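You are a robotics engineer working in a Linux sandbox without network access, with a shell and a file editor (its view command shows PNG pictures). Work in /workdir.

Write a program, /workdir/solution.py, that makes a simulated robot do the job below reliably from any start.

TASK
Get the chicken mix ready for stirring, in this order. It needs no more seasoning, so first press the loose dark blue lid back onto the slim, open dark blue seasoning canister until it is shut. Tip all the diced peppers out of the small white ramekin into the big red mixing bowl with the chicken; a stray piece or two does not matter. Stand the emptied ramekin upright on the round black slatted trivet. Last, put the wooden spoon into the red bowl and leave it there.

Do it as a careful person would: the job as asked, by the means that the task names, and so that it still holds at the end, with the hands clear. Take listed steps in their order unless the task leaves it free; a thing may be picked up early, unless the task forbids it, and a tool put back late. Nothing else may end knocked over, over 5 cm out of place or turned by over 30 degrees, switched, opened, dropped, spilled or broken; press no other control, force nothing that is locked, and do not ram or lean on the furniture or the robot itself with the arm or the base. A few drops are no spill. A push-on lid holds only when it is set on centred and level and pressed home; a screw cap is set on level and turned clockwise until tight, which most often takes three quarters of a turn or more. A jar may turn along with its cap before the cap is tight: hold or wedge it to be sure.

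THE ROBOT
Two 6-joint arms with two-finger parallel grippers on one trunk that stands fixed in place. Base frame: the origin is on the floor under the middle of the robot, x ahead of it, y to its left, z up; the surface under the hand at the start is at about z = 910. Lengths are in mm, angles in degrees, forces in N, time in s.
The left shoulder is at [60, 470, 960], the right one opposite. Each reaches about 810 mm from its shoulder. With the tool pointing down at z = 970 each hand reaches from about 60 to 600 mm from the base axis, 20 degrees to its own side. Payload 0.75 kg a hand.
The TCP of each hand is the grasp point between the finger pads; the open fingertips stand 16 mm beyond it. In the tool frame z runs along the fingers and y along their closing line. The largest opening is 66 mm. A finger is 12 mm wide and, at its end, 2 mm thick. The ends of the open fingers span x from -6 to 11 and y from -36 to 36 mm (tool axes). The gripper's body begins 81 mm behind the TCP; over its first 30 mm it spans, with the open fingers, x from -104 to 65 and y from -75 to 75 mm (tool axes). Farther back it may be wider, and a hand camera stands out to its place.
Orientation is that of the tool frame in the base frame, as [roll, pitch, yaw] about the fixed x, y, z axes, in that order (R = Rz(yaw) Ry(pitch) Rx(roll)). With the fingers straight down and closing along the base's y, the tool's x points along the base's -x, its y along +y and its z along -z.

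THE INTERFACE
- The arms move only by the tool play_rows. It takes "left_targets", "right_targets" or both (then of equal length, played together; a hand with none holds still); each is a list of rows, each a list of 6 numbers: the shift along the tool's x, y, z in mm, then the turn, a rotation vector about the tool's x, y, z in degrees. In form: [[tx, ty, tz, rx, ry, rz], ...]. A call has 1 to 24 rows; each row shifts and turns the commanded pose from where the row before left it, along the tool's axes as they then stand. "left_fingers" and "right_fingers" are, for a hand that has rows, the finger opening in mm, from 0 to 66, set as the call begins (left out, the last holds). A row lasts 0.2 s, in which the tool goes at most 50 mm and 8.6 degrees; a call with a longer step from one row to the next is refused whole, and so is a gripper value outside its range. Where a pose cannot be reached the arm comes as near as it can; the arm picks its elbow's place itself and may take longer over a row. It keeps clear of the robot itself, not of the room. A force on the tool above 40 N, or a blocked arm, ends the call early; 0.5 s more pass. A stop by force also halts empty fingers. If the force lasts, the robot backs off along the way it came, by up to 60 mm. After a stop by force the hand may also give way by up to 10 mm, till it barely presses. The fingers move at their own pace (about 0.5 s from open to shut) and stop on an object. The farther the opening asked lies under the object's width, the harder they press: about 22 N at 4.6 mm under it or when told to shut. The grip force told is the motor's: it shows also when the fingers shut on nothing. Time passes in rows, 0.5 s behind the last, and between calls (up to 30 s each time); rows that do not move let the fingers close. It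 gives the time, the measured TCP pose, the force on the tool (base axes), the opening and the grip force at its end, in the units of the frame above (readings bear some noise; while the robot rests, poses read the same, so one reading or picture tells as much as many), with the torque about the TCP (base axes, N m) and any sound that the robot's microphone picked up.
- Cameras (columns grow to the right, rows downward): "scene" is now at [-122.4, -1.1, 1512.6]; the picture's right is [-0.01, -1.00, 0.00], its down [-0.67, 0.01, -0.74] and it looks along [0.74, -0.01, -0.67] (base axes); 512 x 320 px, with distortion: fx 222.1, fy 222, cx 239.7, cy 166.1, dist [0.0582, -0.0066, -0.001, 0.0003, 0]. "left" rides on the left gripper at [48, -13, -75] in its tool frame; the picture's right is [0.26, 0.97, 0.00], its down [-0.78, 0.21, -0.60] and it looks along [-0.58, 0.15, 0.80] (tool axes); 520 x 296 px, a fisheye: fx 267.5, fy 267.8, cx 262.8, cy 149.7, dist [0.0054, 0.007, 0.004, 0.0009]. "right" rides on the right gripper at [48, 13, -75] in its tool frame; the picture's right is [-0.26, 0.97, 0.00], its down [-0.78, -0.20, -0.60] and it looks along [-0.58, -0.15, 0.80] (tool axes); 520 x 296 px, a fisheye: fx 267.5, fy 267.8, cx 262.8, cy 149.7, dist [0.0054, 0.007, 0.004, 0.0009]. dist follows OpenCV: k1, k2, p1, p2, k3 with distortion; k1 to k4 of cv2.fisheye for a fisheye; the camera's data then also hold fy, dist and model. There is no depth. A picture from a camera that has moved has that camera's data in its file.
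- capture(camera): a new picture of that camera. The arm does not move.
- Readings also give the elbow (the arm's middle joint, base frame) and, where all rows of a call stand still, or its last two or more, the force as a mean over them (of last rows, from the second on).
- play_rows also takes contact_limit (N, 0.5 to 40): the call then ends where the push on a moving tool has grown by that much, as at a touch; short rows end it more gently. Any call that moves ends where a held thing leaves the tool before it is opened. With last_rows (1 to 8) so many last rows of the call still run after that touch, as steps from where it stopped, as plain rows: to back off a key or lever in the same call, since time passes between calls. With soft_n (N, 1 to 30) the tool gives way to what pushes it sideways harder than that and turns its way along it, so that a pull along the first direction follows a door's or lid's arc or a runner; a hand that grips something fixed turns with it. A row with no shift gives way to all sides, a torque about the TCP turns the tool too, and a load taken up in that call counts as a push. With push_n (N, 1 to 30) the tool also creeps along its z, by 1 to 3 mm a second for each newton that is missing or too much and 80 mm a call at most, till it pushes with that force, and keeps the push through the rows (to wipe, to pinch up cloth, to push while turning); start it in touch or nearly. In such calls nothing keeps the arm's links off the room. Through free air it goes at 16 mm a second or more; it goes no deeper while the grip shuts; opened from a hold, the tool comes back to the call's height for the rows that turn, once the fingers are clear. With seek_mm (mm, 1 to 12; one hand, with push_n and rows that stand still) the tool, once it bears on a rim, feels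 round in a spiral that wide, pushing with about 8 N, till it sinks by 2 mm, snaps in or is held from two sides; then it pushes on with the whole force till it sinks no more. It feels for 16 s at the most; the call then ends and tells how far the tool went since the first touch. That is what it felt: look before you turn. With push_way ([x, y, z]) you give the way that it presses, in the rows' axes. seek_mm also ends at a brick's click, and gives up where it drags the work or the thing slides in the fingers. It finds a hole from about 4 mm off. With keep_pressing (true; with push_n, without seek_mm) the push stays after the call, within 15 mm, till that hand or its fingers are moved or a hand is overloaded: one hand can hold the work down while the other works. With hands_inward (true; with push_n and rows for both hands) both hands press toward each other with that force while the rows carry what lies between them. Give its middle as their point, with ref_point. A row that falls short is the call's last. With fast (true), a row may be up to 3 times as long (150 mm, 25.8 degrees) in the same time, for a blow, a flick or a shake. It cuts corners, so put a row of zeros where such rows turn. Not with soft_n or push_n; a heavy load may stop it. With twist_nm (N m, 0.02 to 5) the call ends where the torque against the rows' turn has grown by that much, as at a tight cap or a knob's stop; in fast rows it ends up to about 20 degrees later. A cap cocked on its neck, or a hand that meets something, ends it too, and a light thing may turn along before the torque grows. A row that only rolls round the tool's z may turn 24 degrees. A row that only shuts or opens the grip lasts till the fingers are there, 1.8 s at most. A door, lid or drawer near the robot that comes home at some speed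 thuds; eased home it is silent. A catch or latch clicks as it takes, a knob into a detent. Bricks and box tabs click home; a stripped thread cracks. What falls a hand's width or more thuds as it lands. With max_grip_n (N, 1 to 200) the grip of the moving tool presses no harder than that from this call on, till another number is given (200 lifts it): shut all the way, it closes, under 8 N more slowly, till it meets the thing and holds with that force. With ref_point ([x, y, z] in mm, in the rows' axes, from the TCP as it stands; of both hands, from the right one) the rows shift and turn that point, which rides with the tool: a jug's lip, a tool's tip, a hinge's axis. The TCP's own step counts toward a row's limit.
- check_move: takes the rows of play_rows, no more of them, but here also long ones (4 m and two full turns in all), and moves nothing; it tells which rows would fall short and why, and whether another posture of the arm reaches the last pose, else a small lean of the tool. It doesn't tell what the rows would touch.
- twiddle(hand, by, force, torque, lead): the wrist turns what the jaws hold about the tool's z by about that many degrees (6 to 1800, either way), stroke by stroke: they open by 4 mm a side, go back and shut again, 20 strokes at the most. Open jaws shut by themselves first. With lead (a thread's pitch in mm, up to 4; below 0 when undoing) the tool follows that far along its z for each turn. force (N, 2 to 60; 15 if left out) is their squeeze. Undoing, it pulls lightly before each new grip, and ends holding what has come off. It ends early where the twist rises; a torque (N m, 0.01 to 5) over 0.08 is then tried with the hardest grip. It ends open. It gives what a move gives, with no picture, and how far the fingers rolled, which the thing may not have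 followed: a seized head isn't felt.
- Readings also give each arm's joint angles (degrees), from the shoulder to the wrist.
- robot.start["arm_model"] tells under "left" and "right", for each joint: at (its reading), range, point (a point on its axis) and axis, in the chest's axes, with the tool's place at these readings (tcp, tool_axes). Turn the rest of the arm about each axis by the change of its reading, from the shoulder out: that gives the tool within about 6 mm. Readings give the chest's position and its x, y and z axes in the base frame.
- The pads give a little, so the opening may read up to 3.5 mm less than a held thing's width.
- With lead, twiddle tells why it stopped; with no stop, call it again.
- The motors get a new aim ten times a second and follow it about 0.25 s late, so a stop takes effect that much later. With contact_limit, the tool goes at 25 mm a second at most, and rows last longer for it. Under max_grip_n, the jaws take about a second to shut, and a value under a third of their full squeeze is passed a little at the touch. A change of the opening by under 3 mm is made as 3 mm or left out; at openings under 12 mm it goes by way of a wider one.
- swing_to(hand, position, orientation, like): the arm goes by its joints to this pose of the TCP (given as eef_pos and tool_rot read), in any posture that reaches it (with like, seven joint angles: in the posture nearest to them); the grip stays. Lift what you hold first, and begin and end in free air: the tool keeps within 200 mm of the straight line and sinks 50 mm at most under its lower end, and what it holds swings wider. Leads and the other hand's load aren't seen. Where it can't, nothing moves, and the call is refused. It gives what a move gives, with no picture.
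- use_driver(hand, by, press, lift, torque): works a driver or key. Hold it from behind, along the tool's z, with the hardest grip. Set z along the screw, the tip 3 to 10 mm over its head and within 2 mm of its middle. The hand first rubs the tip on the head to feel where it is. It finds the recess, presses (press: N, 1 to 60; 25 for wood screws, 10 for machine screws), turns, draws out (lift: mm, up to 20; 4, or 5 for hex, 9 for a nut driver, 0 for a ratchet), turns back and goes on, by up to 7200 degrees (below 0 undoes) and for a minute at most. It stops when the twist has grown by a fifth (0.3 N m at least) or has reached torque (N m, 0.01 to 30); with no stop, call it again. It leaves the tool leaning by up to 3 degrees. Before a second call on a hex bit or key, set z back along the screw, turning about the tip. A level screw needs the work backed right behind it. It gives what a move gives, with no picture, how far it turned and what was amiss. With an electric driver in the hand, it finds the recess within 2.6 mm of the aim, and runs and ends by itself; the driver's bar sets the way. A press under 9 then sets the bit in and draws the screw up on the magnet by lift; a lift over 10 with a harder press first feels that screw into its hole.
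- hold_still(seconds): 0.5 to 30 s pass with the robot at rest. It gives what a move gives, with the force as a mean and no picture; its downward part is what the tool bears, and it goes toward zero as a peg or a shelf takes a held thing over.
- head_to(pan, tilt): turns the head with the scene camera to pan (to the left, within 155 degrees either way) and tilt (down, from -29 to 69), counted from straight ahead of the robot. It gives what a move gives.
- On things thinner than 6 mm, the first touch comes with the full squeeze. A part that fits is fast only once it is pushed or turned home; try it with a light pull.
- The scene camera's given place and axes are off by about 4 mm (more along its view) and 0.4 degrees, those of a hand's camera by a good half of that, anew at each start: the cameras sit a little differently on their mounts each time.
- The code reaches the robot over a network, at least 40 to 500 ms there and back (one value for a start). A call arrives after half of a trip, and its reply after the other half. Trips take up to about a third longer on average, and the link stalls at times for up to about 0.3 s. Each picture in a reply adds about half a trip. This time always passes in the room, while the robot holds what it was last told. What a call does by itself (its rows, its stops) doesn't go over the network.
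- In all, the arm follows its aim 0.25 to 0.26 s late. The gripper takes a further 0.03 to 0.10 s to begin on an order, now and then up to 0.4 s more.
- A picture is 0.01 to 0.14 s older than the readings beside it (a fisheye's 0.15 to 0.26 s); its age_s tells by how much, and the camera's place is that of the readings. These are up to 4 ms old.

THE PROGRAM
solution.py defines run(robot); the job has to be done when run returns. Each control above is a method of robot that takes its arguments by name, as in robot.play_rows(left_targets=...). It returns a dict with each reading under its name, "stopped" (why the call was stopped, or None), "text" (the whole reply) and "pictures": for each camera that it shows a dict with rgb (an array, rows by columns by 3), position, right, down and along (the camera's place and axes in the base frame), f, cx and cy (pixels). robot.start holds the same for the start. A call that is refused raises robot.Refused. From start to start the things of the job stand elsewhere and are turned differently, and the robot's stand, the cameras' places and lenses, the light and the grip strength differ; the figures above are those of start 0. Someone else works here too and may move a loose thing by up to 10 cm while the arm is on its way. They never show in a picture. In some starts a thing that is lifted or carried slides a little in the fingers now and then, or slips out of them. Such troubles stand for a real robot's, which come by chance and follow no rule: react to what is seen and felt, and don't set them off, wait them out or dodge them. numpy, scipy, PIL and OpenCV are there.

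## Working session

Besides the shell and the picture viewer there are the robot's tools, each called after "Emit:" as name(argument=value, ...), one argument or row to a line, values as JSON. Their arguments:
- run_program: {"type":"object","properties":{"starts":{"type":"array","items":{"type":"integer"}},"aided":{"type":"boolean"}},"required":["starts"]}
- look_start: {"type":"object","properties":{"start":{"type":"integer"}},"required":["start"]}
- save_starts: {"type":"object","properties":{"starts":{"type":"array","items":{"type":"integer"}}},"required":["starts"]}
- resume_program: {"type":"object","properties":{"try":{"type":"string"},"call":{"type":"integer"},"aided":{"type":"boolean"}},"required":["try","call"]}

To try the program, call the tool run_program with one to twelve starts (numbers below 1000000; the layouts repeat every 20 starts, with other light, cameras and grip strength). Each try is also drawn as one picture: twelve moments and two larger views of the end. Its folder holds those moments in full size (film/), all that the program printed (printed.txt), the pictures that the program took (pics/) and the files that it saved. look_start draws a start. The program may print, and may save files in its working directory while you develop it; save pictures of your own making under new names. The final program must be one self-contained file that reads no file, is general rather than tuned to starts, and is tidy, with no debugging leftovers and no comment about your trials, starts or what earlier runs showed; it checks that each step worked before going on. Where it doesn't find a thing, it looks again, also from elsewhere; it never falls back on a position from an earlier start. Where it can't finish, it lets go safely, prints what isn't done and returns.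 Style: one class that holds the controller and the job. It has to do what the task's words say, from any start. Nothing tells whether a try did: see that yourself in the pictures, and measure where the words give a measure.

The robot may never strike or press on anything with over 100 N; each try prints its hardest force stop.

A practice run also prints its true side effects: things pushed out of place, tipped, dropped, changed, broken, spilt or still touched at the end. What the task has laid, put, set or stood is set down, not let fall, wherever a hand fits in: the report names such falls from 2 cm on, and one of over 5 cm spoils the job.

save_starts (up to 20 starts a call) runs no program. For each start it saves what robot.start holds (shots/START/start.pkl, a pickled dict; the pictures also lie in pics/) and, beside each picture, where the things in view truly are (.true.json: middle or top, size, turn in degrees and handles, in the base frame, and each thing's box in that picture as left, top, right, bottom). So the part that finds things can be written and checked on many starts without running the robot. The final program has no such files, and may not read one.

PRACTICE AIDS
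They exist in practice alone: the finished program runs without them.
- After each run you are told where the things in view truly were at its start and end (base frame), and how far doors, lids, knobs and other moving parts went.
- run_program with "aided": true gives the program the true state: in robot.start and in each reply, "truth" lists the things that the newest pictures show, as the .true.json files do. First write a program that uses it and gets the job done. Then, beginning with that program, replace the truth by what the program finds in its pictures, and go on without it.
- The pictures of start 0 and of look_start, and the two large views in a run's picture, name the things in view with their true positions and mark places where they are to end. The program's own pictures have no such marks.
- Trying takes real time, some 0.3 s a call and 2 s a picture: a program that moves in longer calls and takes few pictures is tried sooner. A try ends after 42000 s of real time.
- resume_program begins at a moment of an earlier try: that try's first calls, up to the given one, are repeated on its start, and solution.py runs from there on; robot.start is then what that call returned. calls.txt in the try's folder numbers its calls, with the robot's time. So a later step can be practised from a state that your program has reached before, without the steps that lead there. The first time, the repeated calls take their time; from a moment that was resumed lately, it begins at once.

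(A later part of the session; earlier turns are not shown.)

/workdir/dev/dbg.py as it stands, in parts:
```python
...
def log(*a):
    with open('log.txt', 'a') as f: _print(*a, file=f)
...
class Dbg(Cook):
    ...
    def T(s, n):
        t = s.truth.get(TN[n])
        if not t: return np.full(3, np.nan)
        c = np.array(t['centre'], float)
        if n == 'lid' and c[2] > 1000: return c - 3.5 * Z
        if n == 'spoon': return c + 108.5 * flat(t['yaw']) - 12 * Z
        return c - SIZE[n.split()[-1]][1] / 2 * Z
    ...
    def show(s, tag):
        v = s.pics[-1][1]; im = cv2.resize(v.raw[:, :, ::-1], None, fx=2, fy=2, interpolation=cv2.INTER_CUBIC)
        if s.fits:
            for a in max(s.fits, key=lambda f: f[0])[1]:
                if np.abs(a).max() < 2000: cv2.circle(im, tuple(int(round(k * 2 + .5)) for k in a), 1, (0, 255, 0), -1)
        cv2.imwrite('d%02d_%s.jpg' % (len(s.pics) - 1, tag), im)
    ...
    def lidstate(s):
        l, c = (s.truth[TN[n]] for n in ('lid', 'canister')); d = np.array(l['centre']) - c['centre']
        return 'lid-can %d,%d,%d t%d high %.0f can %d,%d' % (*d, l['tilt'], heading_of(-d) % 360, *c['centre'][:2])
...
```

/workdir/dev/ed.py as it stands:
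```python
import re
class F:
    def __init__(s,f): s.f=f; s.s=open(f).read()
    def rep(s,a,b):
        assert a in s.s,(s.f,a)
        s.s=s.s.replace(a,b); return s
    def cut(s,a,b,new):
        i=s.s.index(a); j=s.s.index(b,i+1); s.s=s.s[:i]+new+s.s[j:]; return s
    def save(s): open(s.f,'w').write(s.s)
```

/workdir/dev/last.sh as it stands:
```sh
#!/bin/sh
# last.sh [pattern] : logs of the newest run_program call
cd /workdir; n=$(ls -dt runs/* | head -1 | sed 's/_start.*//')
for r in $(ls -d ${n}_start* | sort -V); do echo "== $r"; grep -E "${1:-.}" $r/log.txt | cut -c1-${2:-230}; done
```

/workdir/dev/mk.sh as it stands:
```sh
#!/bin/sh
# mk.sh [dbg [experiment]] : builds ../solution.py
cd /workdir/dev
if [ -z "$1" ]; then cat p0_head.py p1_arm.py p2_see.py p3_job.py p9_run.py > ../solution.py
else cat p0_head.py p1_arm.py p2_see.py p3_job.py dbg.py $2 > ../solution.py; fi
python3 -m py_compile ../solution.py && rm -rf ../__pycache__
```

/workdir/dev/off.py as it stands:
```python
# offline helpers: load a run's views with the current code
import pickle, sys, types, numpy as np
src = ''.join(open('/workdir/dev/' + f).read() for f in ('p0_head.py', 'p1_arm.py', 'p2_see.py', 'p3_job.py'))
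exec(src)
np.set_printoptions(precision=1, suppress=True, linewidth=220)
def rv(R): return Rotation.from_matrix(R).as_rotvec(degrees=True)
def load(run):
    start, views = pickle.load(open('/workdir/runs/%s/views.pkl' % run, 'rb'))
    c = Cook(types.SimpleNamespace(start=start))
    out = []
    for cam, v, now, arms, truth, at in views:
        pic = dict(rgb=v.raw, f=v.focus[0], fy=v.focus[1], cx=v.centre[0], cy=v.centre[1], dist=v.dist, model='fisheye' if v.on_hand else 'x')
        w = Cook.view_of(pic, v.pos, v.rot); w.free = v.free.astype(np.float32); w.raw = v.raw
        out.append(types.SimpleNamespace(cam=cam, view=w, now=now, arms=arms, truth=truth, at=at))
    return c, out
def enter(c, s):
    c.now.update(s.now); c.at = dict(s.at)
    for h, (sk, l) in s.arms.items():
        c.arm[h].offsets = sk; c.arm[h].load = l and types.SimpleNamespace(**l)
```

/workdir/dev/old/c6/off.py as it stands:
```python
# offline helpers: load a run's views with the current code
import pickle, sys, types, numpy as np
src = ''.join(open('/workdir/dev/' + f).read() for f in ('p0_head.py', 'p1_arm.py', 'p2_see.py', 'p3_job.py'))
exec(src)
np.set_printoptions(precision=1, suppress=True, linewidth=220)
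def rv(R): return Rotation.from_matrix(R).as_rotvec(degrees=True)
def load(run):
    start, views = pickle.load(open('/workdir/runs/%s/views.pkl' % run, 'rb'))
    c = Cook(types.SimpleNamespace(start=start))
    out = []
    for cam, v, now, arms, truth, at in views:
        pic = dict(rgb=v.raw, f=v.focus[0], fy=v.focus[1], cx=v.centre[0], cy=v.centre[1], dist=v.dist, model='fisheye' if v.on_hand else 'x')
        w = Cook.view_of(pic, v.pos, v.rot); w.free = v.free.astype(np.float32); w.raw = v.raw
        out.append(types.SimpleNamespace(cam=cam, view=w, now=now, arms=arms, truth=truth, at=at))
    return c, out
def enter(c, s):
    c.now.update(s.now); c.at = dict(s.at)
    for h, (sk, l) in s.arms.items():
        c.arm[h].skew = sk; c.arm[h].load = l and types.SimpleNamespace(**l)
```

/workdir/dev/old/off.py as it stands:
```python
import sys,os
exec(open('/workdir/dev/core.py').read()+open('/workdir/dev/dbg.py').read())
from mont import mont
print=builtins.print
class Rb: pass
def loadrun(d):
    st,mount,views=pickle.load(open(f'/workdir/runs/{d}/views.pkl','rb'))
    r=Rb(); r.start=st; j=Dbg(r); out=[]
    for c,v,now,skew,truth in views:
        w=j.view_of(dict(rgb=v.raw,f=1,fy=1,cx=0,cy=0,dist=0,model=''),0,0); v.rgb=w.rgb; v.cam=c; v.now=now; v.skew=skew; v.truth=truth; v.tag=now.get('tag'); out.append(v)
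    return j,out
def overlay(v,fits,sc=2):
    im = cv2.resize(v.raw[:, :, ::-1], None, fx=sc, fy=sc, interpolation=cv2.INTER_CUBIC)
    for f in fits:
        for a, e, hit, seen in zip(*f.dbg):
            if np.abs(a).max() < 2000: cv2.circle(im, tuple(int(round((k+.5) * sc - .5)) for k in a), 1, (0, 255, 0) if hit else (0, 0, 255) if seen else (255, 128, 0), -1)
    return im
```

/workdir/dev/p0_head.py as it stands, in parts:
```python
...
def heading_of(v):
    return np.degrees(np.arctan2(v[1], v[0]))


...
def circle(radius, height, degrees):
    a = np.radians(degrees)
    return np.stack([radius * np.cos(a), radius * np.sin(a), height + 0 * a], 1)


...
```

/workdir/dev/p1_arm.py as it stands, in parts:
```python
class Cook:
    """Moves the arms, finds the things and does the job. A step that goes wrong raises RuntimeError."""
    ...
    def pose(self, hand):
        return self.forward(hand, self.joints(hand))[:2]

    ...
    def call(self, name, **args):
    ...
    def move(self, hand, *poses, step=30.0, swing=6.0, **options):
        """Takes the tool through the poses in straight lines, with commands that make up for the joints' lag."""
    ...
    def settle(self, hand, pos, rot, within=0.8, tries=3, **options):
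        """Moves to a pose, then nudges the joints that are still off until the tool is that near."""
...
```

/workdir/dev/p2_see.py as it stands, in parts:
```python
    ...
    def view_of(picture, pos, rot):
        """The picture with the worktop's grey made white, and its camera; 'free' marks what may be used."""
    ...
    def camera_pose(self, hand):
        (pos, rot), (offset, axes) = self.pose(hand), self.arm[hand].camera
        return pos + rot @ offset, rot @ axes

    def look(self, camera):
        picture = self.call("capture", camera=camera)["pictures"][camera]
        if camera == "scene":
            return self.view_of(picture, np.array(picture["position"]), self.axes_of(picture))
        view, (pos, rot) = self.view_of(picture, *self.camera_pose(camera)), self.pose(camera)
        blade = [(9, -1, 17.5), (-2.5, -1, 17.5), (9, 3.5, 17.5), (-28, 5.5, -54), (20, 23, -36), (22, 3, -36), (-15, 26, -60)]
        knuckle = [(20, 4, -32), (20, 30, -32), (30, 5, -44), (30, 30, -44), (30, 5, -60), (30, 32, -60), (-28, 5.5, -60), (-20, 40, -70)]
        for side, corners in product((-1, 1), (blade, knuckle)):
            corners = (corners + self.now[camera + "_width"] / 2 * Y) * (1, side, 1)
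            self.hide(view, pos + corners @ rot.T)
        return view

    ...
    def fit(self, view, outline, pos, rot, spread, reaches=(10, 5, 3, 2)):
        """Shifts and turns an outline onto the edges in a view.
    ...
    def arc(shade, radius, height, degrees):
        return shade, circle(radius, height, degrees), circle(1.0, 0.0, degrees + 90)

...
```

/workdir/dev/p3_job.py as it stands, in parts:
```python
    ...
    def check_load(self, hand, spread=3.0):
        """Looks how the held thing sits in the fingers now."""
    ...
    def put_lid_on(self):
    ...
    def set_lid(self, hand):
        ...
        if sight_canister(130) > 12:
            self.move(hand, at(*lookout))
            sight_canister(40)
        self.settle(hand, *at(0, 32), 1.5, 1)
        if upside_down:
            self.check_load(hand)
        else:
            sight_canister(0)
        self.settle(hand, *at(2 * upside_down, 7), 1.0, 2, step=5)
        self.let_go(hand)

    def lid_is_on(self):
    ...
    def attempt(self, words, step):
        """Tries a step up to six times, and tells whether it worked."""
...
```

```bash
cd /workdir/dev; cat > t_can2.py <<'EOF'
exec(open('off.py').read())
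items=pickle.load(open('can_items.pkl','rb'))
def mk(sides, foot, zs=(-8,-105), footr=32.8, footz=-110, shade='darkness', wr=32.4):
    def outline(self, eye):
        parts=Cook.outline(self,'canister',eye)
        radius=32.6; around=np.arange(-180,180,3.0)
        facing=np.degrees(np.arccos(min(radius/np.hypot(eye[0],eye[1]),1.0)))
        near=heading_of(eye)+around[np.abs(around)<facing-10]
        left,right=circle(wr,0.0,heading_of(eye)+np.array([-facing,facing]))
        if sides: parts+=[self.line(shade,right+zs[1]*Z,right+zs[0]*Z,sides,0),self.line(shade,left+zs[0]*Z,left+zs[1]*Z,sides,0)]
        if foot: parts+=[self.arc('darkness',footr,footz,near[::foot])]
        return parts
    return outline
variants={'now':mk(0,0),'sides':mk(30,0),'foot':mk(0,1),'both':mk(30,1),'bothcool':mk(30,1,shade='coolness')}
res={k:[] for k in variants}
S=[]
for run,start,views in items:
    c=Cook(types.SimpleNamespace(start=start))
    for n,(i,(cam,v,now,arms,truth,at)) in enumerate(views):
        pic=dict(rgb=v.raw,f=v.focus[0],fy=v.focus[1],cx=v.centre[0],cy=v.centre[1],dist=v.dist,model='fisheye')
        s=types.SimpleNamespace(now=now,arms=arms,at=at); enter(c,s)
        if not c.arm[cam].load: continue
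        w=Cook.view_of(pic,*c.camera_pose(cam)); w.free=v.free.astype(np.float32)
        free=w.free.copy()
        # finger mask only for the lid fit
        c.call=lambda name,**a:{'pictures':{cam:pic}}
        try: c.check_load(cam)
        except RuntimeError: continue
        load=c.arm[cam].load; pos,rot=c.pose(cam); lid=pos+rot@load.pos
        if (rot@load.rot)[2,2]<0: continue
        tl=np.array(truth['canister lid']['centre'])+3.5*Z; tc=np.array(truth['seasoning canister']['centre'])+55*Z
        true=tc-tl
        line=run+' v%d dz %.0f'%(i,true[2])
        for k,o in variants.items():
            f=c.fit(w,lambda eye:o(c,eye),lid+true+(2,1,-1),np.eye(3),[10,10,10,3,3,0.01])
            e=f.rot.T@(f.pos-lid)-true
            res[k].append(np.r_[e,f.match,true[2],np.linalg.norm(f.pos-w.pos)]); line+=' | %s %.2f'%(e,f.match)
        if '1000' in run or '67_start71' in run: print(line)
for k,r in res.items():
    r=np.array(r)
    for name,m in (('far',r[:,4]<-45),('near',r[:,4]>=-45)):
        print(k,name,m.sum(),'mean',r[m,:3].mean(0),'std',r[m,:3].std(0),'max',np.abs(r[m,:3]).max(0),'match %.2f min %.2f'%(r[m,3].mean(),r[m,3].min()))
EOF
python3 t_can2.py
```

```text
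067_start71 v24 dz -62 | [ 5.1 -0.1  2.9] 0.62 | [ 7.1 -0.4  2. ] 0.56 | [ 6.1 -0.4  2.1] 0.57 | [ 7.  -0.4  2.2] 0.56 | [ 5.8 -4.4  2.6] 0.88
067_start71 v25 dz -32 | [-9.2  3.2  2.4] 0.76 | [-9.2  3.1  2.3] 0.72 | [ 1.7 -0.5 -1.4] 0.74 | [ 1.8 -0.5 -1.4] 0.74 | [ 1.7 -0.5 -1.4] 0.63
076_start1000 v12 dz -62 | [-9.5  3.2  4.4] 0.59 | [ 8.5 -5.9  1.7] 0.86 | [2.1 0.5 1.9] 0.56 | [ 2.1 -0.8  1.8] 0.51 | [ 6.4 -5.1  3.1] 0.90
076_start1000 v13 dz -32 | [-5.6  2.2  1.9] 0.81 | [-6.   2.3  2. ] 0.79 | [ 2.9 -0.7 -1.2] 0.76 | [ 3.  -0.7 -1.2] 0.75 | [ 3.  -0.7 -1.2] 0.66
now far 53 mean [ 0.4 -0.7  1.6] std [2.6 1.7 1. ] max [9.5 4.6 4.7] match 0.87 min 0.04
now near 37 mean [-4.9  1.4  1.3] std [3.8 1.4 1.7] max [20.9  3.9  5.1] match 0.82 min 0.45
sides far 53 mean [ 1.4 -0.9  1.2] std [3.2 1.9 1.2] max [9.9 6.4 4.6] match 0.81 min 0.27
sides near 37 mean [-3.7  1.5  1.3] std [3.3 1.3 1.8] max [9.8 4.1 5.2] match 0.76 min 0.46
foot far 53 mean [ 2.4 -1.   0.5] std [2.5 1.6 1.4] max [7.  4.5 4. ] match 0.83 min 0.08
foot near 37 mean [ 1.7 -0.2 -0.8] std [4.2 0.7 1.9] max [20.9  2.   6.2] match 0.79 min 0.45
both far 53 mean [ 2.4 -1.   0.5] std [2.7 1.7 1.3] max [8.4 6.5 4. ] match 0.79 min 0.27
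both near 37 mean [ 2.4 -0.2 -0.8] std [1.8 0.7 1.9] max [6.1 1.9 6.3] match 0.75 min 0.46
bothcool far 53 mean [ 2.3 -1.2  0.7] std [2.2 1.8 1.5] max [7.  5.6 4.3] match 0.80 min 0.58
bothcool near 37 mean [ 2.2 -0.3 -0.9] std [2.1 0.8 1.9] max [6.1 2.2 6.3] match 0.71 min 0.47
```

```bash
cd /workdir/dev; cat > e17.py <<'EOF'
import time
class E(Dbg):
    def look(s, c):
        if c != 'scene':
            t0 = s.now['t']; G = []; info = []
            for k in range(3):
                r = s.call('capture', camera=c); p = r['pictures'][c]
                G.append(cv2.cvtColor(p['rgb'], cv2.COLOR_RGB2GRAY)); info.append(r['t'] - t0 - p.get('age_s', 0))
                time.sleep(0.15)
            def flow(a, b):
                pts = cv2.goodFeaturesToTrack(a, 150, 0.02, 8); q, ok, _ = cv2.calcOpticalFlowPyrLK(a, b, pts, None)
                return np.percentile(np.linalg.norm((q - pts)[ok > 0], axis=-1), 70)
            log('AGE', np.round(info, 2).tolist(), 'px %.2f %.2f' % (flow(G[0], G[2]), flow(G[1], G[2])), list(p.keys()) if s.calls < 12 else '')
        return super().look(c)
    def run(s):
        s.put_lid_on()
EXP = E
EOF
./mk.sh dbg e17.py
```

```text
(no output)
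```

Emit:
run_program(
  starts=[1000],
  aided=true,
)

```text
start 1000: the program ran to its end; ended at 5 s after 5 calls; force stops 0; side effects: none; picture: runs/077_start1000/film.png
truly, at the start (base frame, mm): seasoning canister middle [400.0, -280.0, 965.0], turned -90.0 degrees; ramekin middle [360.0, 190.0, 939.0], turned -90.0 degrees; mixing bowl middle [400.0, -50.0, 966.0], turned -90.0 degrees; trivet middle [340.0, 360.0, 919.0], turned -90.0 degrees; wooden spoon middle [537.0, -345.0, 922.0], turned -89.0 degrees; canister lid middle [340.0, -380.0, 914.0], turned -90.0 degrees; spoon rest middle [537.0, -335.0, 917.0], turned -89.0 degrees; top worktop unit drawer middle [458.0, 370.0, 780.0], slid to 0.0 (shut 0.0, open 475.0)
truly, at the end (base frame, mm): seasoning canister middle [400.0, -280.0, 965.0], turned -90.0 degrees; ramekin middle [360.0, 190.0, 939.0], turned -90.0 degrees; mixing bowl middle [400.0, -50.0, 966.0], turned -90.0 degrees; trivet middle [340.0, 360.0, 919.0], turned -90.0 degrees; wooden spoon middle [537.0, -345.0, 922.0], turned -89.0 degrees; canister lid middle [340.0, -380.0, 914.0], turned -90.0 degrees; spoon rest middle [537.0, -335.0, 917.0], turned -89.0 degrees; top worktop unit drawer middle [458.0, 370.0, 780.0], slid to 0.0 (shut 0.0, open 475.0)
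truly, parts that move: top worktop unit drawer slides from 0 (shut) to 475 (open) mm: 0 at the start, 0 to 0 on the way, 0 at the end
```

```bash
cd /workdir; dev/last.sh 'AGE|sight|load|Error' 200
```

```text
== runs/077_start1000
 sight v1 lid [ 342.3 -388.6  910. ] err [ 2.3 -8.6 -0.5] off [0. 0. 0. 0. 0. 0.] score 0.00 match 0.00/0
    off = self.sight(hand, name, 130)
  File "solution.py", line 1312, in sight
    off = super().sight(hand, name, search, view, *a, **k); return off
  File "solution.py", line 655, in sight
KeyError: 't'
```

```bash
cd /workdir/dev; cat ../runs/076_start1000/pics/*_right.json | head -c 900; echo; sed -i "s/info.append(r\['t'\] - t0 - p.get('age_s', 0))/info.append(p.get('age_s', 0))/; s/list(p.keys()) if s.calls < 12 else ''/(list(p.keys()), list(r.keys()), r['text'][:300]) if s.calls < 12 else ''/" e17.py; ./mk.sh dbg e17.py
```

```text
{"position": [254.6, -457.7, 1233.4], "right": [0.2595, 0.9657, -0.0004], "down": [0.7789, -0.2091, 0.5912], "along": [0.5709, -0.1537, -0.8065], "f": 267.5, "cx": 262.8, "cy": 149.7, "fy": 267.8, "dist": [0.0054, 0.007, 0.004, 0.0009], "model": "fisheye", "age_s": 0.224}{"position": [229.5, -285.0, 1002.5], "right": [0.7263, 0.6604, 0.1908], "down": [-0.0655, -0.2098, 0.9755], "along": [0.6843, -0.721, -0.1091], "f": 267.5, "cx": 262.8, "cy": 149.7, "fy": 267.8, "dist": [0.0054, 0.007, 0.004, 0.0009], "model": "fisheye", "age_s": 0.221}{"position": [138.4, -212.8, 1037.2], "right": [0.2467, 0.9609, 0.1256], "down": [0.4924, -0.2359, 0.8378], "along": [0.8346, -0.1448, -0.5313], "f": 267.5, "cx": 262.8, "cy": 149.7, "fy": 267.8, "dist": [0.0054, 0.007, 0.004, 0.0009], "model": "fisheye", "age_s": 0.208}{"position": [86.0, -156.8, 974.9], "right": [0.2085, -0.3034, 0.9298], "down": [-0.78
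```

Emit:
run_program(
  starts=[1000],
  aided=true,
)

```text
start 1000: the program ran to its end; ended at 69 s after 76 calls; force stops 0; side effects: none; picture: runs/078_start1000/film.png
truly, at the start (base frame, mm): seasoning canister middle [400.0, -280.0, 965.0], turned -90.0 degrees; ramekin middle [360.0, 190.0, 939.0], turned -90.0 degrees; mixing bowl middle [400.0, -50.0, 966.0], turned -90.0 degrees; trivet middle [340.0, 360.0, 919.0], turned -90.0 degrees; wooden spoon middle [537.0, -345.0, 922.0], turned -89.0 degrees; canister lid middle [340.0, -380.0, 914.0], turned -90.0 degrees; spoon rest middle [537.0, -335.0, 917.0], turned -89.0 degrees; top worktop unit drawer middle [458.0, 370.0, 780.0], slid to 0.0 (shut 0.0, open 475.0)
truly, at the end (base frame, mm): seasoning canister middle [400.0, -280.0, 965.0], turned -90.0 degrees; ramekin middle [360.0, 190.0, 939.0], turned -90.0 degrees; mixing bowl middle [400.0, -50.0, 966.0], turned -90.0 degrees; trivet middle [340.0, 360.0, 919.0], turned -90.0 degrees; wooden spoon middle [537.0, -345.0, 922.0], turned -89.0 degrees; canister lid middle [385.0, -277.0, 1021.0], turned -90.0 degrees; spoon rest middle [537.0, -335.0, 917.0], turned -89.0 degrees; top worktop unit drawer middle [458.0, 370.0, 780.0], slid to 0.0 (shut 0.0, open 475.0)
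truly, parts that move: top worktop unit drawer slides from 0 (shut) to 475 (open) mm: 0 at the start, 0 to 0 on the way, 0 at the end; right pan cupboard door turns from 0 (shut) to 108 (open) degrees: 0 at the start, 0 to 0 on the way, 0 at the end; left pan cupboard door turns from 0 (shut) to 108 (open) degrees: 0 at the start, 0 to 0 on the way, 0 at the end
```

```bash
cd /workdir; dev/last.sh 'AGE|sight|load|Error' 420
```

```text
== runs/078_start1000
AGE [0.21, 0.23, 0.23] px 8.70 0.57 (['position', 'right', 'down', 'along', 'f', 'cx', 'cy', 'fy', 'dist', 'model', 'age_s', 'rgb'], ['stopped', 'text', 'taken', 'truth', 'pictures'], 'taken')
 sight v2 lid [ 340.  -386.   909.7] err [ 0.  -6.  -0.8] off [-0.4  0.   0.1 -1.8  0.9 -0.6] score 0.89 match 1.00/2
AGE [0.24, 0.22, 0.21] px 6.28 0.16 
 sight v5 lid [ 250.1 -225.7  909.7] err [ 2.1 -4.7 -0.8] off [-0.4  0.   0.1 -1.8  1.1 -0.6] score 1.00 match 1.00/1
AGE [0.22, 0.21, 0.22] px 4.38 0.27 
 sight v8 lid [ 236.6 -225.1  910.4] err [ 2.6 -3.1 -0.1] off [-0.5  0.   0.1 -1.7  0.8 -0.7] score 0.57 match 1.00/1
AGE [0.23, 0.23, 0.22] px 0.43 0.87 
 sight v9 lid [ 235.7 -225.9  909.8] err [ 1.7 -3.9 -0.7] off [-0.5 -0.   0.1 -1.6  0.8 -0.6] score 0.66 match 1.00/1
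AGE [0.21, 0.23, 0.22] px 0.09 0.11 
 sight v10 lid [ 235.6 -225.7  909.7] err [ 1.6 -3.7 -0.8] off [-0.5 -0.   0.1 -1.6  0.8 -0.6] score 0.00 match 1.00/1
AGE [0.21, 0.24, 0.21] px 2.98 0.55 
 load v11 lid [-5.3  2.2 41.7] tilt [-0.4 -0.6] at [ 281.6 -226.2  967.2] w 6.1 g 32.7 match 0.84/10 | true lid [280.0, -221.0, 964.0] tilt 1 yaw -93.0 canister [400.0, -280.0, 965.0] tilt 0 yaw -90.0
AGE [0.24, 0.21, 0.24] px 10.53 1.38 
 load v12 lid [-5.3  2.1 42.2] tilt [ 0.4 -0.2] at [ 376.8 -284.8 1085.7] w 6.1 g 32.3 match 1.00/1 | true lid [376.0, -279.0, 1083.0] tilt 1 yaw -91.0 canister [400.0, -280.0, 965.0] tilt 0 yaw -90.0
 sight v12 canister [ 398.4 -287.1  910.6] err [-1.6 -7.1  0.6] off [-0.8  0.1  0.  -1.6  0.9 -0.5] score 0.75 match 0.90/8
AGE [0.22, 0.22, 0.22] px 0.48 0.22 
 load v13 lid [-5.4  2.  42.6] tilt [0.1 0.4] at [ 388.  -285.1 1051.1] w 6.1 g 33.0 match 1.00/1 | true lid [385.0, -277.0, 1048.0] tilt 1 yaw -90.0 canister [400.0, -280.0, 965.0] tilt 0 yaw -90.0
 sight v13 canister [ 398.2 -287.2  910.9] err [-1.8 -7.2  0.9] off [-0.8  0.1  0.  -1.6  0.9 -0.5] score 0.00 match 0.81/2
```

```bash
cd /workdir/dev; python3 - <<'EOF'
from ed import *
F('p2_see.py').rep('''    def look(self, camera):
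        picture = self.call(''','''    def look(self, camera):
        self.call("hold_still", seconds=0.5)  # a picture is older than its readings, so the robot must have come to rest
        picture = self.call(''').save()
F('p3_job.py').rep('''        self.settle(hand, *at(2 * upside_down, 7), 1.0, 2, step=5)
        self.let_go(hand)
''','''        for back in np.array([0, 4, 8]) + 2 * upside_down:
            self.settle(hand, *at(back, 7), 1.0, 2, step=5)
            height = self.pose(hand)[0][2]
            self.grip(hand, 22)
            if self.pose(hand)[0][2] < height + 2.5:
                return self.let_go(hand)
            self.grip(hand, 0)  # the lower finger has met the rim and lifted the hand
            self.move(hand, at(back, 17), at(back + 4, 17), step=4)
            self.check_load(hand)
        raise RuntimeError("the lower finger keeps meeting the canister's rim")
''').save()
EOF
cat > e18.py <<'EOF'
class E(Dbg):
    def grip(s, hand, o):
        z = s.pose(hand)[0]; super().grip(hand, o)
        if o == 22: log('OPEN', s.pose(hand)[0] - z)
    def let_go(s, hand):
        n = s.arm[hand].load.name; super().let_go(hand); s.look(hand); s.show('letgo'); log('LETGO', s.lidstate())
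    def run(s):
        s.attempt('lid', s.put_lid_on)
EXP = E
EOF
./mk.sh dbg e18.py
```

```text
(no output)
```

Emit:
run_program(
  starts=[1000,71,26,15,69,17,22,14],
  aided=true,
)

```text
start 1000: the program ran to its end; ended at 84 s after 73 calls; force stops 0; side effects: none; picture: runs/079_start1000/film.png
truly, at the start (base frame, mm): seasoning canister middle [400.0, -280.0, 965.0], turned -90.0 degrees; ramekin middle [360.0, 190.0, 939.0], turned -90.0 degrees; mixing bowl middle [400.0, -50.0, 966.0], turned -90.0 degrees; trivet middle [340.0, 360.0, 919.0], turned -90.0 degrees; wooden spoon middle [537.0, -345.0, 922.0], turned -89.0 degrees; canister lid middle [340.0, -380.0, 914.0], turned -90.0 degrees; spoon rest middle [537.0, -335.0, 917.0], turned -89.0 degrees; top worktop unit drawer middle [458.0, 370.0, 780.0], slid to 0.0 (shut 0.0, open 475.0)
truly, at the end (base frame, mm): seasoning canister middle [400.0, -280.0, 965.0], turned -90.0 degrees; ramekin middle [360.0, 190.0, 939.0], turned -90.0 degrees; mixing bowl middle [400.0, -50.0, 966.0], turned -90.0 degrees; trivet middle [340.0, 360.0, 919.0], turned -90.0 degrees; wooden spoon middle [537.0, -345.0, 922.0], turned -89.0 degrees; canister lid middle [387.0, -278.0, 1022.0], turned -91.0 degrees; spoon rest middle [537.0, -335.0, 917.0], turned -89.0 degrees; top worktop unit drawer middle [458.0, 370.0, 780.0], slid to 0.0 (shut 0.0, open 475.0)
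truly, parts that move: top worktop unit drawer slides from 0 (shut) to 475 (open) mm: 0 at the start, 0 to 0 on the way, 0 at the end; right pan cupboard door turns from 0 (shut) to 108 (open) degrees: 0 at the start, 0 to 0 on the way, 0 at the end; left pan cupboard door turns from 0 (shut) to 108 (open) degrees: 0 at the start, 0 to 0 on the way, 0 at the end

start 71: the program ran to its end; ended at 85 s after 75 calls; force stops 0; side effects: none; picture: runs/079_start71/film.png
truly, at the start (base frame, mm): seasoning canister middle [400.0, -280.0, 965.0], turned -90.0 degrees; ramekin middle [360.0, 190.0, 939.0], turned -90.0 degrees; mixing bowl middle [400.0, -50.0, 966.0], turned -90.0 degrees; trivet middle [340.0, 360.0, 919.0], turned -90.0 degrees; wooden spoon middle [537.0, -345.0, 922.0], turned -89.0 degrees; canister lid middle [340.0, -380.0, 914.0], turned -90.0 degrees; spoon rest middle [537.0, -335.0, 917.0], turned -89.0 degrees; top worktop unit drawer middle [458.0, 370.0, 780.0], slid to 0.0 (shut 0.0, open 475.0)
truly, at the end (base frame, mm): seasoning canister middle [400.0, -280.0, 965.0], turned -90.0 degrees; ramekin middle [360.0, 190.0, 939.0], turned -90.0 degrees; mixing bowl middle [400.0, -50.0, 966.0], turned -90.0 degrees; trivet middle [340.0, 360.0, 919.0], turned -90.0 degrees; wooden spoon middle [537.0, -345.0, 922.0], turned -89.0 degrees; canister lid middle [386.0, -278.0, 1022.0], turned -89.0 degrees; spoon rest middle [537.0, -335.0, 917.0], turned -89.0 degrees; top worktop unit drawer middle [458.0, 370.0, 780.0], slid to 0.0 (shut 0.0, open 475.0)
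truly, parts that move: top worktop unit drawer slides from 0 (shut) to 475 (open) mm: 0 at the start, 0 to 0 on the way, 0 at the end; right pan cupboard door turns from 0 (shut) to 108 (open) degrees: 0 at the start, 0 to 0 on the way, 0 at the end; left pan cupboard door turns from 0 (shut) to 108 (open) degrees: 0 at the start, 0 to 0 on the way, 0 at the end

start 26: the program ran to its end; ended at 80 s after 69 calls; force stops 0; side effects: none; picture: runs/079_start26/film.png
truly, at the start (base frame, mm): seasoning canister middle [400.0, -280.0, 965.0], turned -90.0 degrees; ramekin middle [360.0, 190.0, 939.0], turned -90.0 degrees; mixing bowl middle [400.0, -50.0, 966.0], turned -90.0 degrees; trivet middle [340.0, 360.0, 919.0], turned -90.0 degrees; wooden spoon middle [537.0, -345.0, 922.0], turned -89.0 degrees; canister lid middle [340.0, -380.0, 914.0], turned -90.0 degrees; spoon rest middle [537.0, -335.0, 917.0], turned -89.0 degrees; top worktop unit drawer middle [458.0, 370.0, 780.0], slid to 0.0 (shut 0.0, open 475.0)
truly, at the end (base frame, mm): seasoning canister middle [400.0, -280.0, 965.0], turned -90.0 degrees; ramekin middle [360.0, 190.0, 939.0], turned -90.0 degrees; mixing bowl middle [400.0, -50.0, 966.0], turned -90.0 degrees; trivet middle [340.0, 360.0, 919.0], turned -90.0 degrees; wooden spoon middle [537.0, -345.0, 922.0], turned -89.0 degrees; canister lid middle [386.0, -278.0, 1022.0], turned -88.0 degrees; spoon rest middle [537.0, -335.0, 917.0], turned -89.0 degrees; top worktop unit drawer middle [458.0, 370.0, 780.0], slid to 0.0 (shut 0.0, open 475.0)
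truly, parts that move: top worktop unit drawer slides from 0 (shut) to 475 (open) mm: 0 at the start, 0 to 0 on the way, 0 at the end; right pan cupboard door turns from 0 (shut) to 108 (open) degrees: 0 at the start, 0 to 0 on the way, 0 at the end; left pan cupboard door turns from 0 (shut) to 108 (open) degrees: 0 at the start, 0 to 0 on the way, 0 at the end

start 15: the program ran to its end; ended at 85 s after 68 calls; force stops 0; side effects: none; picture: runs/079_start15/film.png
truly, at the start (base frame, mm): seasoning canister middle [500.0, -180.0, 965.0], turned -90.0 degrees; ramekin middle [460.0, 290.0, 939.0], turned -90.0 degrees; mixing bowl middle [500.0, 50.0, 966.0], turned -90.0 degrees; trivet middle [440.0, 460.0, 919.0], turned -90.0 degrees; wooden spoon middle [637.0, -245.0, 922.0], turned -89.0 degrees; canister lid middle [440.0, -280.0, 914.0], turned -90.0 degrees
truly, at the end (base frame, mm): seasoning canister middle [500.0, -180.0, 965.0], turned -90.0 degrees; ramekin middle [460.0, 290.0, 939.0], turned -90.0 degrees; mixing bowl middle [500.0, 50.0, 966.0], turned -90.0 degrees; trivet middle [440.0, 460.0, 919.0], turned -90.0 degrees; wooden spoon middle [637.0, -245.0, 922.0], turned -89.0 degrees; canister lid middle [486.0, -179.0, 1022.0], turned -73.0 degrees; spoon rest middle [637.0, -235.0, 917.0], turned -89.0 degrees
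truly, parts that move: right pan cupboard door turns from 0 (shut) to 108 (open) degrees: 0 at the start, 0 to 0 on the way, 0 at the end

start 69: the program ran to its end; ended at 85 s after 66 calls; force stops 0; side effects: none; picture: runs/079_start69/film.png
truly, at the start (base frame, mm): seasoning canister middle [400.0, -230.0, 965.0], turned -90.0 degrees; ramekin middle [360.0, 240.0, 939.0], turned -90.0 degrees; mixing bowl middle [400.0, 0.0, 966.0], turned -90.0 degrees; trivet middle [340.0, 410.0, 919.0], turned -90.0 degrees; wooden spoon middle [537.0, -295.0, 922.0], turned -89.0 degrees; canister lid middle [340.0, -330.0, 914.0], turned -90.0 degrees; spoon rest middle [537.0, -285.0, 917.0], turned -89.0 degrees; top worktop unit drawer middle [458.0, 420.0, 780.0], slid to 0.0 (shut 0.0, open 475.0); chip bowl middle [580.0, -700.0, 953.0], turned -90.0 degrees
truly, at the end (base frame, mm): seasoning canister middle [400.0, -230.0, 965.0], turned -90.0 degrees; ramekin middle [360.0, 240.0, 939.0], turned -90.0 degrees; mixing bowl middle [400.0, 0.0, 966.0], turned -90.0 degrees; trivet middle [340.0, 410.0, 919.0], turned -90.0 degrees; wooden spoon middle [537.0, -295.0, 922.0], turned -89.0 degrees; canister lid middle [386.0, -231.0, 1022.0], turned -70.0 degrees; spoon rest middle [537.0, -285.0, 917.0], turned -89.0 degrees; top worktop unit drawer middle [458.0, 420.0, 780.0], slid to 0.0 (shut 0.0, open 475.0)
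truly, parts that move: top worktop unit drawer slides from 0 (shut) to 475 (open) mm: 0 at the start, 0 to 0 on the way, 0 at the end; right pan cupboard door turns from 0 (shut) to 108 (open) degrees: 0 at the start, 0 to 0 on the way, 0 at the end; left pan cupboard door turns from 0 (shut) to 108 (open) degrees: 0 at the start, 0 to 0 on the way, 0 at the end

start 17: the program ran to its end; ended at 130 s after 108 calls; force stops 0; side effects: none; picture: runs/079_start17/film.png
truly, at the start (base frame, mm): seasoning canister middle [450.0, -330.0, 965.0], turned -90.0 degrees; ramekin middle [410.0, 140.0, 939.0], turned -90.0 degrees; mixing bowl middle [450.0, -100.0, 966.0], turned -90.0 degrees; trivet middle [390.0, 310.0, 919.0], turned -90.0 degrees; wooden spoon middle [587.0, -395.0, 922.0], turned -89.0 degrees; canister lid middle [390.0, -430.0, 914.0], turned -90.0 degrees; spoon rest middle [587.0, -385.0, 917.0], turned -89.0 degrees
truly, at the end (base frame, mm): seasoning canister middle [450.0, -330.0, 965.0], turned -90.0 degrees; ramekin middle [410.0, 140.0, 939.0], turned -90.0 degrees; mixing bowl middle [452.0, -99.0, 966.0], turned -89.0 degrees; trivet middle [390.0, 310.0, 919.0], turned -90.0 degrees; wooden spoon middle [587.0, -395.0, 922.0], turned -89.0 degrees; canister lid middle [436.0, -328.0, 1021.0], turned -97.0 degrees; spoon rest middle [587.0, -385.0, 917.0], turned -89.0 degrees
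truly, parts that move: right pan cupboard door turns from 0 (shut) to 108 (open) degrees: 0 at the start, 0 to 0 on the way, 0 at the end; left pan cupboard door turns from 0 (shut) to 108 (open) degrees: 0 at the start, 0 to 0 on the way, 0 at the end
could not lid: the lid hangs askew in the fingers

start 22: the program ran to its end; ended at 92 s after 66 calls; force stops 0; side effects: none; picture: runs/079_start22/film.png
truly, at the start (base frame, mm): seasoning canister middle [400.0, -180.0, 965.0], turned -90.0 degrees; ramekin middle [360.0, 290.0, 939.0], turned -90.0 degrees; mixing bowl middle [400.0, 50.0, 966.0], turned -90.0 degrees; trivet middle [340.0, 460.0, 919.0], turned -90.0 degrees; wooden spoon middle [537.0, -245.0, 922.0], turned -89.0 degrees; canister lid middle [340.0, -280.0, 914.0], turned -90.0 degrees; chip bowl middle [580.0, -650.0, 953.0], turned -90.0 degrees; top worktop unit drawer middle [458.0, 470.0, 780.0], slid to 0.0 (shut 0.0, open 475.0); spoon rest middle [537.0, -235.0, 917.0], turned -89.0 degrees
truly, at the end (base frame, mm): seasoning canister middle [400.0, -180.0, 965.0], turned -90.0 degrees; ramekin middle [360.0, 290.0, 939.0], turned -90.0 degrees; mixing bowl middle [400.0, 50.0, 966.0], turned -90.0 degrees; trivet middle [340.0, 460.0, 919.0], turned -90.0 degrees; wooden spoon middle [537.0, -245.0, 922.0], turned -89.0 degrees; canister lid middle [387.0, -180.0, 1022.0], turned -82.0 degrees; spoon rest middle [537.0, -235.0, 917.0], turned -89.0 degrees; top worktop unit drawer middle [458.0, 470.0, 780.0], slid to 0.0 (shut 0.0, open 475.0)
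truly, parts that move: top worktop unit drawer slides from 0 (shut) to 475 (open) mm: 0 at the start, 0 to 0 on the way, 0 at the end; right pan cupboard door turns from 0 (shut) to 108 (open) degrees: 0 at the start, 0 to 0 on the way, 0 at the end

start 14: the program ran to its end; ended at 80 s after 70 calls; force stops 0; side effects: none; picture: runs/079_start14/film.png
truly, at the start (base frame, mm): seasoning canister middle [400.0, -330.0, 965.0], turned -90.0 degrees; ramekin middle [360.0, 140.0, 939.0], turned -90.0 degrees; mixing bowl middle [400.0, -100.0, 966.0], turned -90.0 degrees; trivet middle [340.0, 310.0, 919.0], turned -90.0 degrees; wooden spoon middle [537.0, -395.0, 922.0], turned -89.0 degrees; canister lid middle [340.0, -430.0, 914.0], turned -90.0 degrees; spoon rest middle [537.0, -385.0, 917.0], turned -89.0 degrees; top worktop unit drawer middle [458.0, 320.0, 780.0], slid to 0.0 (shut 0.0, open 475.0)
truly, at the end (base frame, mm): seasoning canister middle [400.0, -330.0, 965.0], turned -90.0 degrees; ramekin middle [360.0, 140.0, 939.0], turned -90.0 degrees; mixing bowl middle [400.0, -100.0, 966.0], turned -90.0 degrees; trivet middle [340.0, 310.0, 919.0], turned -90.0 degrees; wooden spoon middle [537.0, -395.0, 922.0], turned -89.0 degrees; canister lid middle [388.0, -327.0, 1022.0], turned -92.0 degrees; spoon rest middle [537.0, -385.0, 917.0], turned -89.0 degrees; top worktop unit drawer middle [458.0, 320.0, 780.0], slid to 0.0 (shut 0.0, open 475.0)
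truly, parts that move: top worktop unit drawer slides from 0 (shut) to 475 (open) mm: 0 at the start, 0 to 0 on the way, 0 at the end; right pan cupboard door turns from 0 (shut) to 108 (open) degrees: 0 at the start, 0 to 0 on the way, 0 at the end; left pan cupboard door turns from 0 (shut) to 108 (open) degrees: 0 at the start, 0 to 0 on the way, 0 at the end
```

```bash
cd /workdir; dev/last.sh 'OPEN|LETGO|sight.*canister|load|Error|PRINT|STOP' 200
```

```text
== runs/079_start14
 load v11 lid [-4.9  2.6 42.7] tilt [-0.   0.5] at [ 274.9 -236.1  967.3] w 6.3 g 21.3 match 0.68/10 | true lid [276.0, -239.0, 963.0] tilt 1 yaw -94.0 canister [400.0, -330.0, 965.0] tilt 0 yaw -90.0
 load v12 lid [-4.9  2.3 42.9] tilt [ 0. -1.] at [ 374.8 -320.5 1086.5] w 6.3 g 20.9 match 0.95/1 | true lid [375.0, -323.0, 1081.0] tilt 2 yaw -92.0 canister [400.0, -330.0, 965.0] tilt 0 yaw -90.0
 sight v12 canister [ 398.4 -327.6  912.3] err [-1.6  2.4  2.3] off [ 0.7 -0.1  0.2 -1.6  0.1  3.3] score 0.87 match 0.91/1
 load v13 lid [-4.9  2.3 43. ] tilt [0.2 0.4] at [ 389.1 -326.2 1053.4] w 6.1 g 21.4 match 0.96/1 | true lid [390.0, -329.0, 1049.0] tilt 1 yaw -92.0 canister [400.0, -330.0, 965.0] tilt 0 yaw -90.0
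 sight v13 canister [ 398.1 -327.1  911.6] err [-1.9  2.9  1.6] off [ 0.7 -0.1  0.2 -1.6  0.1  3.3] score 0.00 match 0.77/2
OPEN [-0.5 -0.3 -1.1]
LETGO lid-can -12,3,57 t10 high 346 can 400,-330
== runs/079_start15
 load v11 lid [-5.   2.4 41.2] tilt [-0.4 -0.3] at [ 384.2 -201.1  967.1] w 5.9 g 30.0 match 0.81/10 | true lid [379.0, -197.0, 963.0] tilt 1 yaw -85.0 canister [500.0, -180.0, 965.0] tilt 0 yaw -90.0
 load v12 lid [-4.6 -0.2 41.3] tilt [ 3.  -3.7] at [ 490.6 -180.1 1081.6] w 5.9 g 30.2 match 0.98/5 | true lid [484.0, -173.0, 1077.0] tilt 1 yaw -73.0 canister [500.0, -180.0, 965.0] tilt 0 yaw -90.0
 sight v12 canister [ 506.2 -187.6  912.4] err [ 6.2 -7.6  2.4] off [ 0.4  0.6 -0.7 -5.3  0.6 -1.3] score 0.84 match 0.95/1
 load v13 lid [-4.6  1.2 42.7] tilt [-1.9  2.3] at [ 474.5 -187.4 1089.2] w 5.9 g 29.9 match 1.00/1 | true lid [467.0, -180.0, 1084.0] tilt 4 yaw -73.0 canister [500.0, -180.0, 965.0] tilt 0 yaw -90.0
 sight v13 canister [ 506.4 -187.3  911.8] err [ 6.4 -7.3  1.8] off [ 0.3  0.7 -0.7 -5.4  0.6 -1.3] score 0.72 match 0.92/1
 load v14 lid [-4.7  1.8 43. ] tilt [-0.3  1. ] at [ 496.4 -188.3 1053.7] w 5.9 g 30.4 match 0.93/1 | true lid [488.0, -181.0, 1050.0] tilt 1 yaw -73.0 canister [500.0, -180.0, 965.0] tilt 0 yaw -90.0
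 sight v14 canister [ 505.5 -187.2  911.1] err [ 5.5 -7.2  1.1] off [ 0.3  0.7 -0.7 -5.4  0.6 -1.3] score 0.00 match 0.77/2
OPEN [-0.6  0.  -1.1]
LETGO lid-can -14,1,57 t10 high 356 can 500,-180
== runs/079_start17
 load v11 lid [-4.5  2.5 41.7] tilt [-0.7 -0.8] at [ 331.8 -221.4  969.6] w 6.0 g 33.1 match 0.88/10 | true lid [327.0, -222.0, 965.0] tilt 2 yaw -94.0 canister [450.0, -330.0, 965.0] tilt 0 yaw -90.0
 load v12 lid [-4.5  2.5 41.7] tilt [-0.1 -0.1] at [ 424.7 -333.1 1084.5] w 5.5 g 32.9 match 0.42/10 | true lid [418.0, -333.0, 1067.0] tilt 24 yaw -95.0 canister [450.0, -330.0, 965.0] tilt 0 yaw -90
PRINT could not lid: the lid hangs askew in the fingers
LETGO lid-can -175,109,-51 t0 high 328 can 450,-330
 load v19 lid [-4.3  2.5 41.4] tilt [-0.6 -1. ] at [ 326.2 -219.2  968.6] w 6.0 g 32.4 match 0.85/10 | true lid [322.0, -219.0, 964.0] tilt 1 yaw -99.0 canister [450.0, -330.0, 965.0] tilt 0 yaw -90.0
 load v20 lid [-4.3  2.4 41.4] tilt [0.4 0. ] at [ 424.2 -334.4 1085.9] w 6.0 g 32.7 match 0.97/1 | true lid [422.0, -335.0, 1082.0] tilt 1 yaw -97.0 canister [450.0, -330.0, 965.0] tilt 0 yaw -90.0
 sight v20 canister [ 452.  -330.8  910.8] err [ 2.  -0.8  0.8] off [-1.2 -0.6  0.4  3.3 -0.8  5.1] score 0.79 match 0.93/1
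 load v21 lid [-4.3  2.4 41.7] tilt [ 0.2 -0. ] at [ 440.9 -329.7 1053. ] w 6.0 g 32.7 match 0.95/1 | true lid [438.0, -329.0, 1049.0] tilt 1 yaw -97.0 canister [450.0, -330.0, 965.0] tilt 0 yaw -90.0
 sight v21 canister [ 451.5 -330.7  911.7] err [ 1.5 -0.7  1.7] off [-1.2 -0.6  0.4  3.3 -0.8  5.1] score 0.00 match 0.80/2
OPEN [ 0.4  0.7 -0.4]
LETGO lid-can -14,2,56 t10 high 352 can 450,-330
== runs/079_start22
 load v11 lid [-5.8  1.  42. ] tilt [ 1.  -2.3] at [ 286.1 -192.8  966.3] w 6.1 g 32.9 match 0.89/10 | true lid [283.0, -194.0, 963.0] tilt 1 yaw -94.0 canister [400.0, -180.0, 965.0] tilt 0 yaw -90.0
 load v12 lid [-5.3  2.2 41.9] tilt [-1.   1.5] at [ 375.8 -182.1 1084.6] w 5.9 g 32.9 match 0.89/10 | true lid [372.0, -182.0, 1078.0] tilt 1 yaw -82.0 canister [400.0, -180.0, 965.0] tilt 0 yaw -90.
 sight v12 canister [ 403.9 -181.6  911.8] err [ 3.9 -1.6  1.8] off [-0.9 -0.2  0.3  0.6 -0.3  0.5] score 0.78 match 0.93/1
 load v13 lid [-5.   2.1 42.5] tilt [-0. -0.] at [ 394.  -182.4 1053.9] w 5.9 g 32.9 match 0.82/10 | true lid [389.0, -181.0, 1049.0] tilt 0 yaw -81.0 canister [400.0, -180.0, 965.0] tilt 0 yaw -90.0
 sight v13 canister [ 402.9 -181.4  911.7] err [ 2.9 -1.4  1.7] off [-0.9 -0.2  0.3  0.6 -0.3  0.5] score 0.00 match 0.91/1
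OPEN [-0.  -0.2 -0.1]
LETGO lid-can -13,0,57 t10 high 0 can 400,-180
== runs/079_start26
 load v11 lid [-4.6  2.1 42.1] tilt [ 0.1 -0.4] at [ 285.9 -227.9  967.7] w 5.9 g 32.9 match 0.78/10 | true lid [280.0, -232.0, 963.0] tilt 0 yaw -90.0 canister [400.0, -280.0, 965.0] tilt 0 yaw -90.0
 load v12 lid [-4.3  2.2 40.1] tilt [ 0.1 -0.6] at [ 375.5 -275.9 1085.3] w 5.9 g 32.8 match 0.94/1 | true lid [371.0, -281.0, 1080.0] tilt 0 yaw -88.0 canister [400.0, -280.0, 965.0] tilt 0 yaw -90.0
 sight v12 canister [ 405.8 -276.1  911.8] err [5.8 3.9 1.8] off [ 0.2 -0.1 -0.2  1.4 -1.7 -1.4] score 0.73 match 0.88/8
 load v13 lid [-4.5  2.2 40.4] tilt [0.2 0.3] at [ 393.2 -272.4 1051.5] w 5.9 g 32.6 match 0.90/2 | true lid [387.0, -276.0, 1047.0] tilt 0 yaw -88.0 canister [400.0, -280.0, 965.0] tilt 0 yaw -90.0
 sight v13 canister [ 405.6 -275.6  912. ] err [5.6 4.4 2. ] off [ 0.2 -0.1 -0.2  1.4 -1.7 -1.4] score 0.00 match 0.70/2
OPEN [-0.1 -0.3 -0.2]
LETGO lid-can -14,2,57 t11 high 352 can 400,-280
== runs/079_start69
 load v11 lid [-4.5  1.4 43.1] tilt [ 1.2 -1.5] at [ 281.4 -196.8  966. ] w 6.0 g 28.1 match 0.67/10 | true lid [281.0, -201.0, 963.0] tilt 0 yaw -82.0 canister [400.0, -230.0, 965.0] tilt 0 yaw -90.0
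 load v12 lid [-4.4  0.6 42.9] tilt [ 0.7 -0. ] at [ 377.5 -227.7 1082.9] w 5.7 g 27.8 match 0.98/1 | true lid [377.0, -234.0, 1077.0] tilt 2 yaw -70.0 canister [400.0, -230.0, 965.0] tilt 0 yaw -90.0
 sight v12 canister [ 399.2 -226.   912.1] err [-0.8  4.   2.1] off [ 0.1 -0.2  0.3 -0.  -0.7 -3.5] score 0.74 match 0.75/8
 load v13 lid [-4.2  0.3 42.7] tilt [ 0.9 -0.4] at [ 388.8 -226.6 1052.4] w 5.7 g 27.9 match 0.81/10 | true lid [387.0, -230.0, 1048.0] tilt 2 yaw -70.0 canister [400.0, -230.0, 965.0] tilt 0 yaw -90.
 sight v13 canister [ 399.3 -225.9  911.6] err [-0.7  4.1  1.6] off [ 0.1 -0.2  0.3 -0.  -0.7 -3.5] score 0.00 match 0.65/2
OPEN [-0.6 -0.2 -2.7]
LETGO lid-can -14,-1,57 t10 high 4 can 400,-230
== runs/079_start71
 load v11 lid [-4.6 -0.4 40.8] tilt [ 2.  -4.7] at [ 285.8 -228.3  964.3] w 5.9 g 32.7 match 0.86/10 | true lid [281.0, -232.0, 963.0] tilt 2 yaw -90.0 canister [400.0, -280.0, 965.0] tilt 0 yaw -90.0
 load v12 lid [-4.7  0.7 41.9] tilt [-1.   1.8] at [ 386.4 -275.1 1086.7] w 5.9 g 32.8 match 0.91/1 | true lid [381.0, -276.0, 1082.0] tilt 3 yaw -89.0 canister [400.0, -280.0, 965.0] tilt 0 yaw -90.0
 sight v12 canister [ 405.6 -279.4  911.4] err [5.6 0.6 1.4] off [-2.3  0.1  0.2  3.  -0.6 -3.4] score 0.84 match 0.96/1
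 load v13 lid [-4.9  1.  43.1] tilt [-0.1  1. ] at [ 375.5 -274.6 1086.8] w 5.9 g 33.4 match 0.96/1 | true lid [368.0, -275.0, 1082.0] tilt 1 yaw -88.0 canister [400.0, -280.0, 965.0] tilt 0 yaw -90.0
 sight v13 canister [ 405.6 -279.3  911.6] err [5.6 0.7 1.6] off [-2.4  0.2  0.2  3.  -0.6 -3.3] score 0.81 match 0.93/1
 load v14 lid [-5.   0.8 44.2] tilt [0.1 0.3] at [ 396.8 -277.9 1052.2] w 5.9 g 32.7 match 0.96/1 | true lid [387.0, -277.0, 1049.0] tilt 0 yaw -88.0 canister [400.0, -280.0, 965.0] tilt 0 yaw -90.0
 sight v14 canister [ 404.6 -279.1  910.8] err [4.6 0.9 0.8] off [-2.4  0.2  0.2  3.  -0.6 -3.3] score 0.00 match 0.75/2
OPEN [0.4 0.2 0.2]
LETGO lid-can -14,2,57 t10 high 352 can 400,-280
== runs/079_start1000
 load v11 lid [-5.6  2.1 41.7] tilt [-0.3 -1. ] at [ 281.5 -225.6  967.4] w 6.1 g 33.6 match 0.86/10 | true lid [280.0, -221.0, 964.0] tilt 1 yaw -93.0 canister [400.0, -280.0, 965.0] tilt 0 yaw -90.0
 load v12 lid [-5.7  2.2 42.1] tilt [0.1 0.3] at [ 377.3 -282.7 1083.7] w 6.1 g 32.8 match 1.00/1 | true lid [376.0, -276.0, 1079.0] tilt 1 yaw -91.0 canister [400.0, -280.0, 965.0] tilt 0 yaw -90.0
 sight v12 canister [ 400.8 -288.   911.3] err [ 0.8 -8.   1.3] off [-0.6 -0.1  0.1 -1.6  0.9 -0.6] score 0.66 match 0.96/1
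 load v13 lid [-5.6  2.2 42. ] tilt [0.6 0.1] at [ 390.1 -284.8 1051.2] w 6.1 g 33.6 match 1.00/1 | true lid [389.0, -277.0, 1047.0] tilt 1 yaw -91.0 canister [400.0, -280.0, 965.0] tilt 0 yaw -90.0
 sight v13 canister [ 400.4 -287.8  910.9] err [ 0.4 -7.8  0.9] off [-0.6 -0.1  0.1 -1.6  0.9 -0.6] score 0.00 match 0.71/2
OPEN [-0.4 -0.7 -0.9]
LETGO lid-can -13,2,57 t10 high 351 can 400,-280
```

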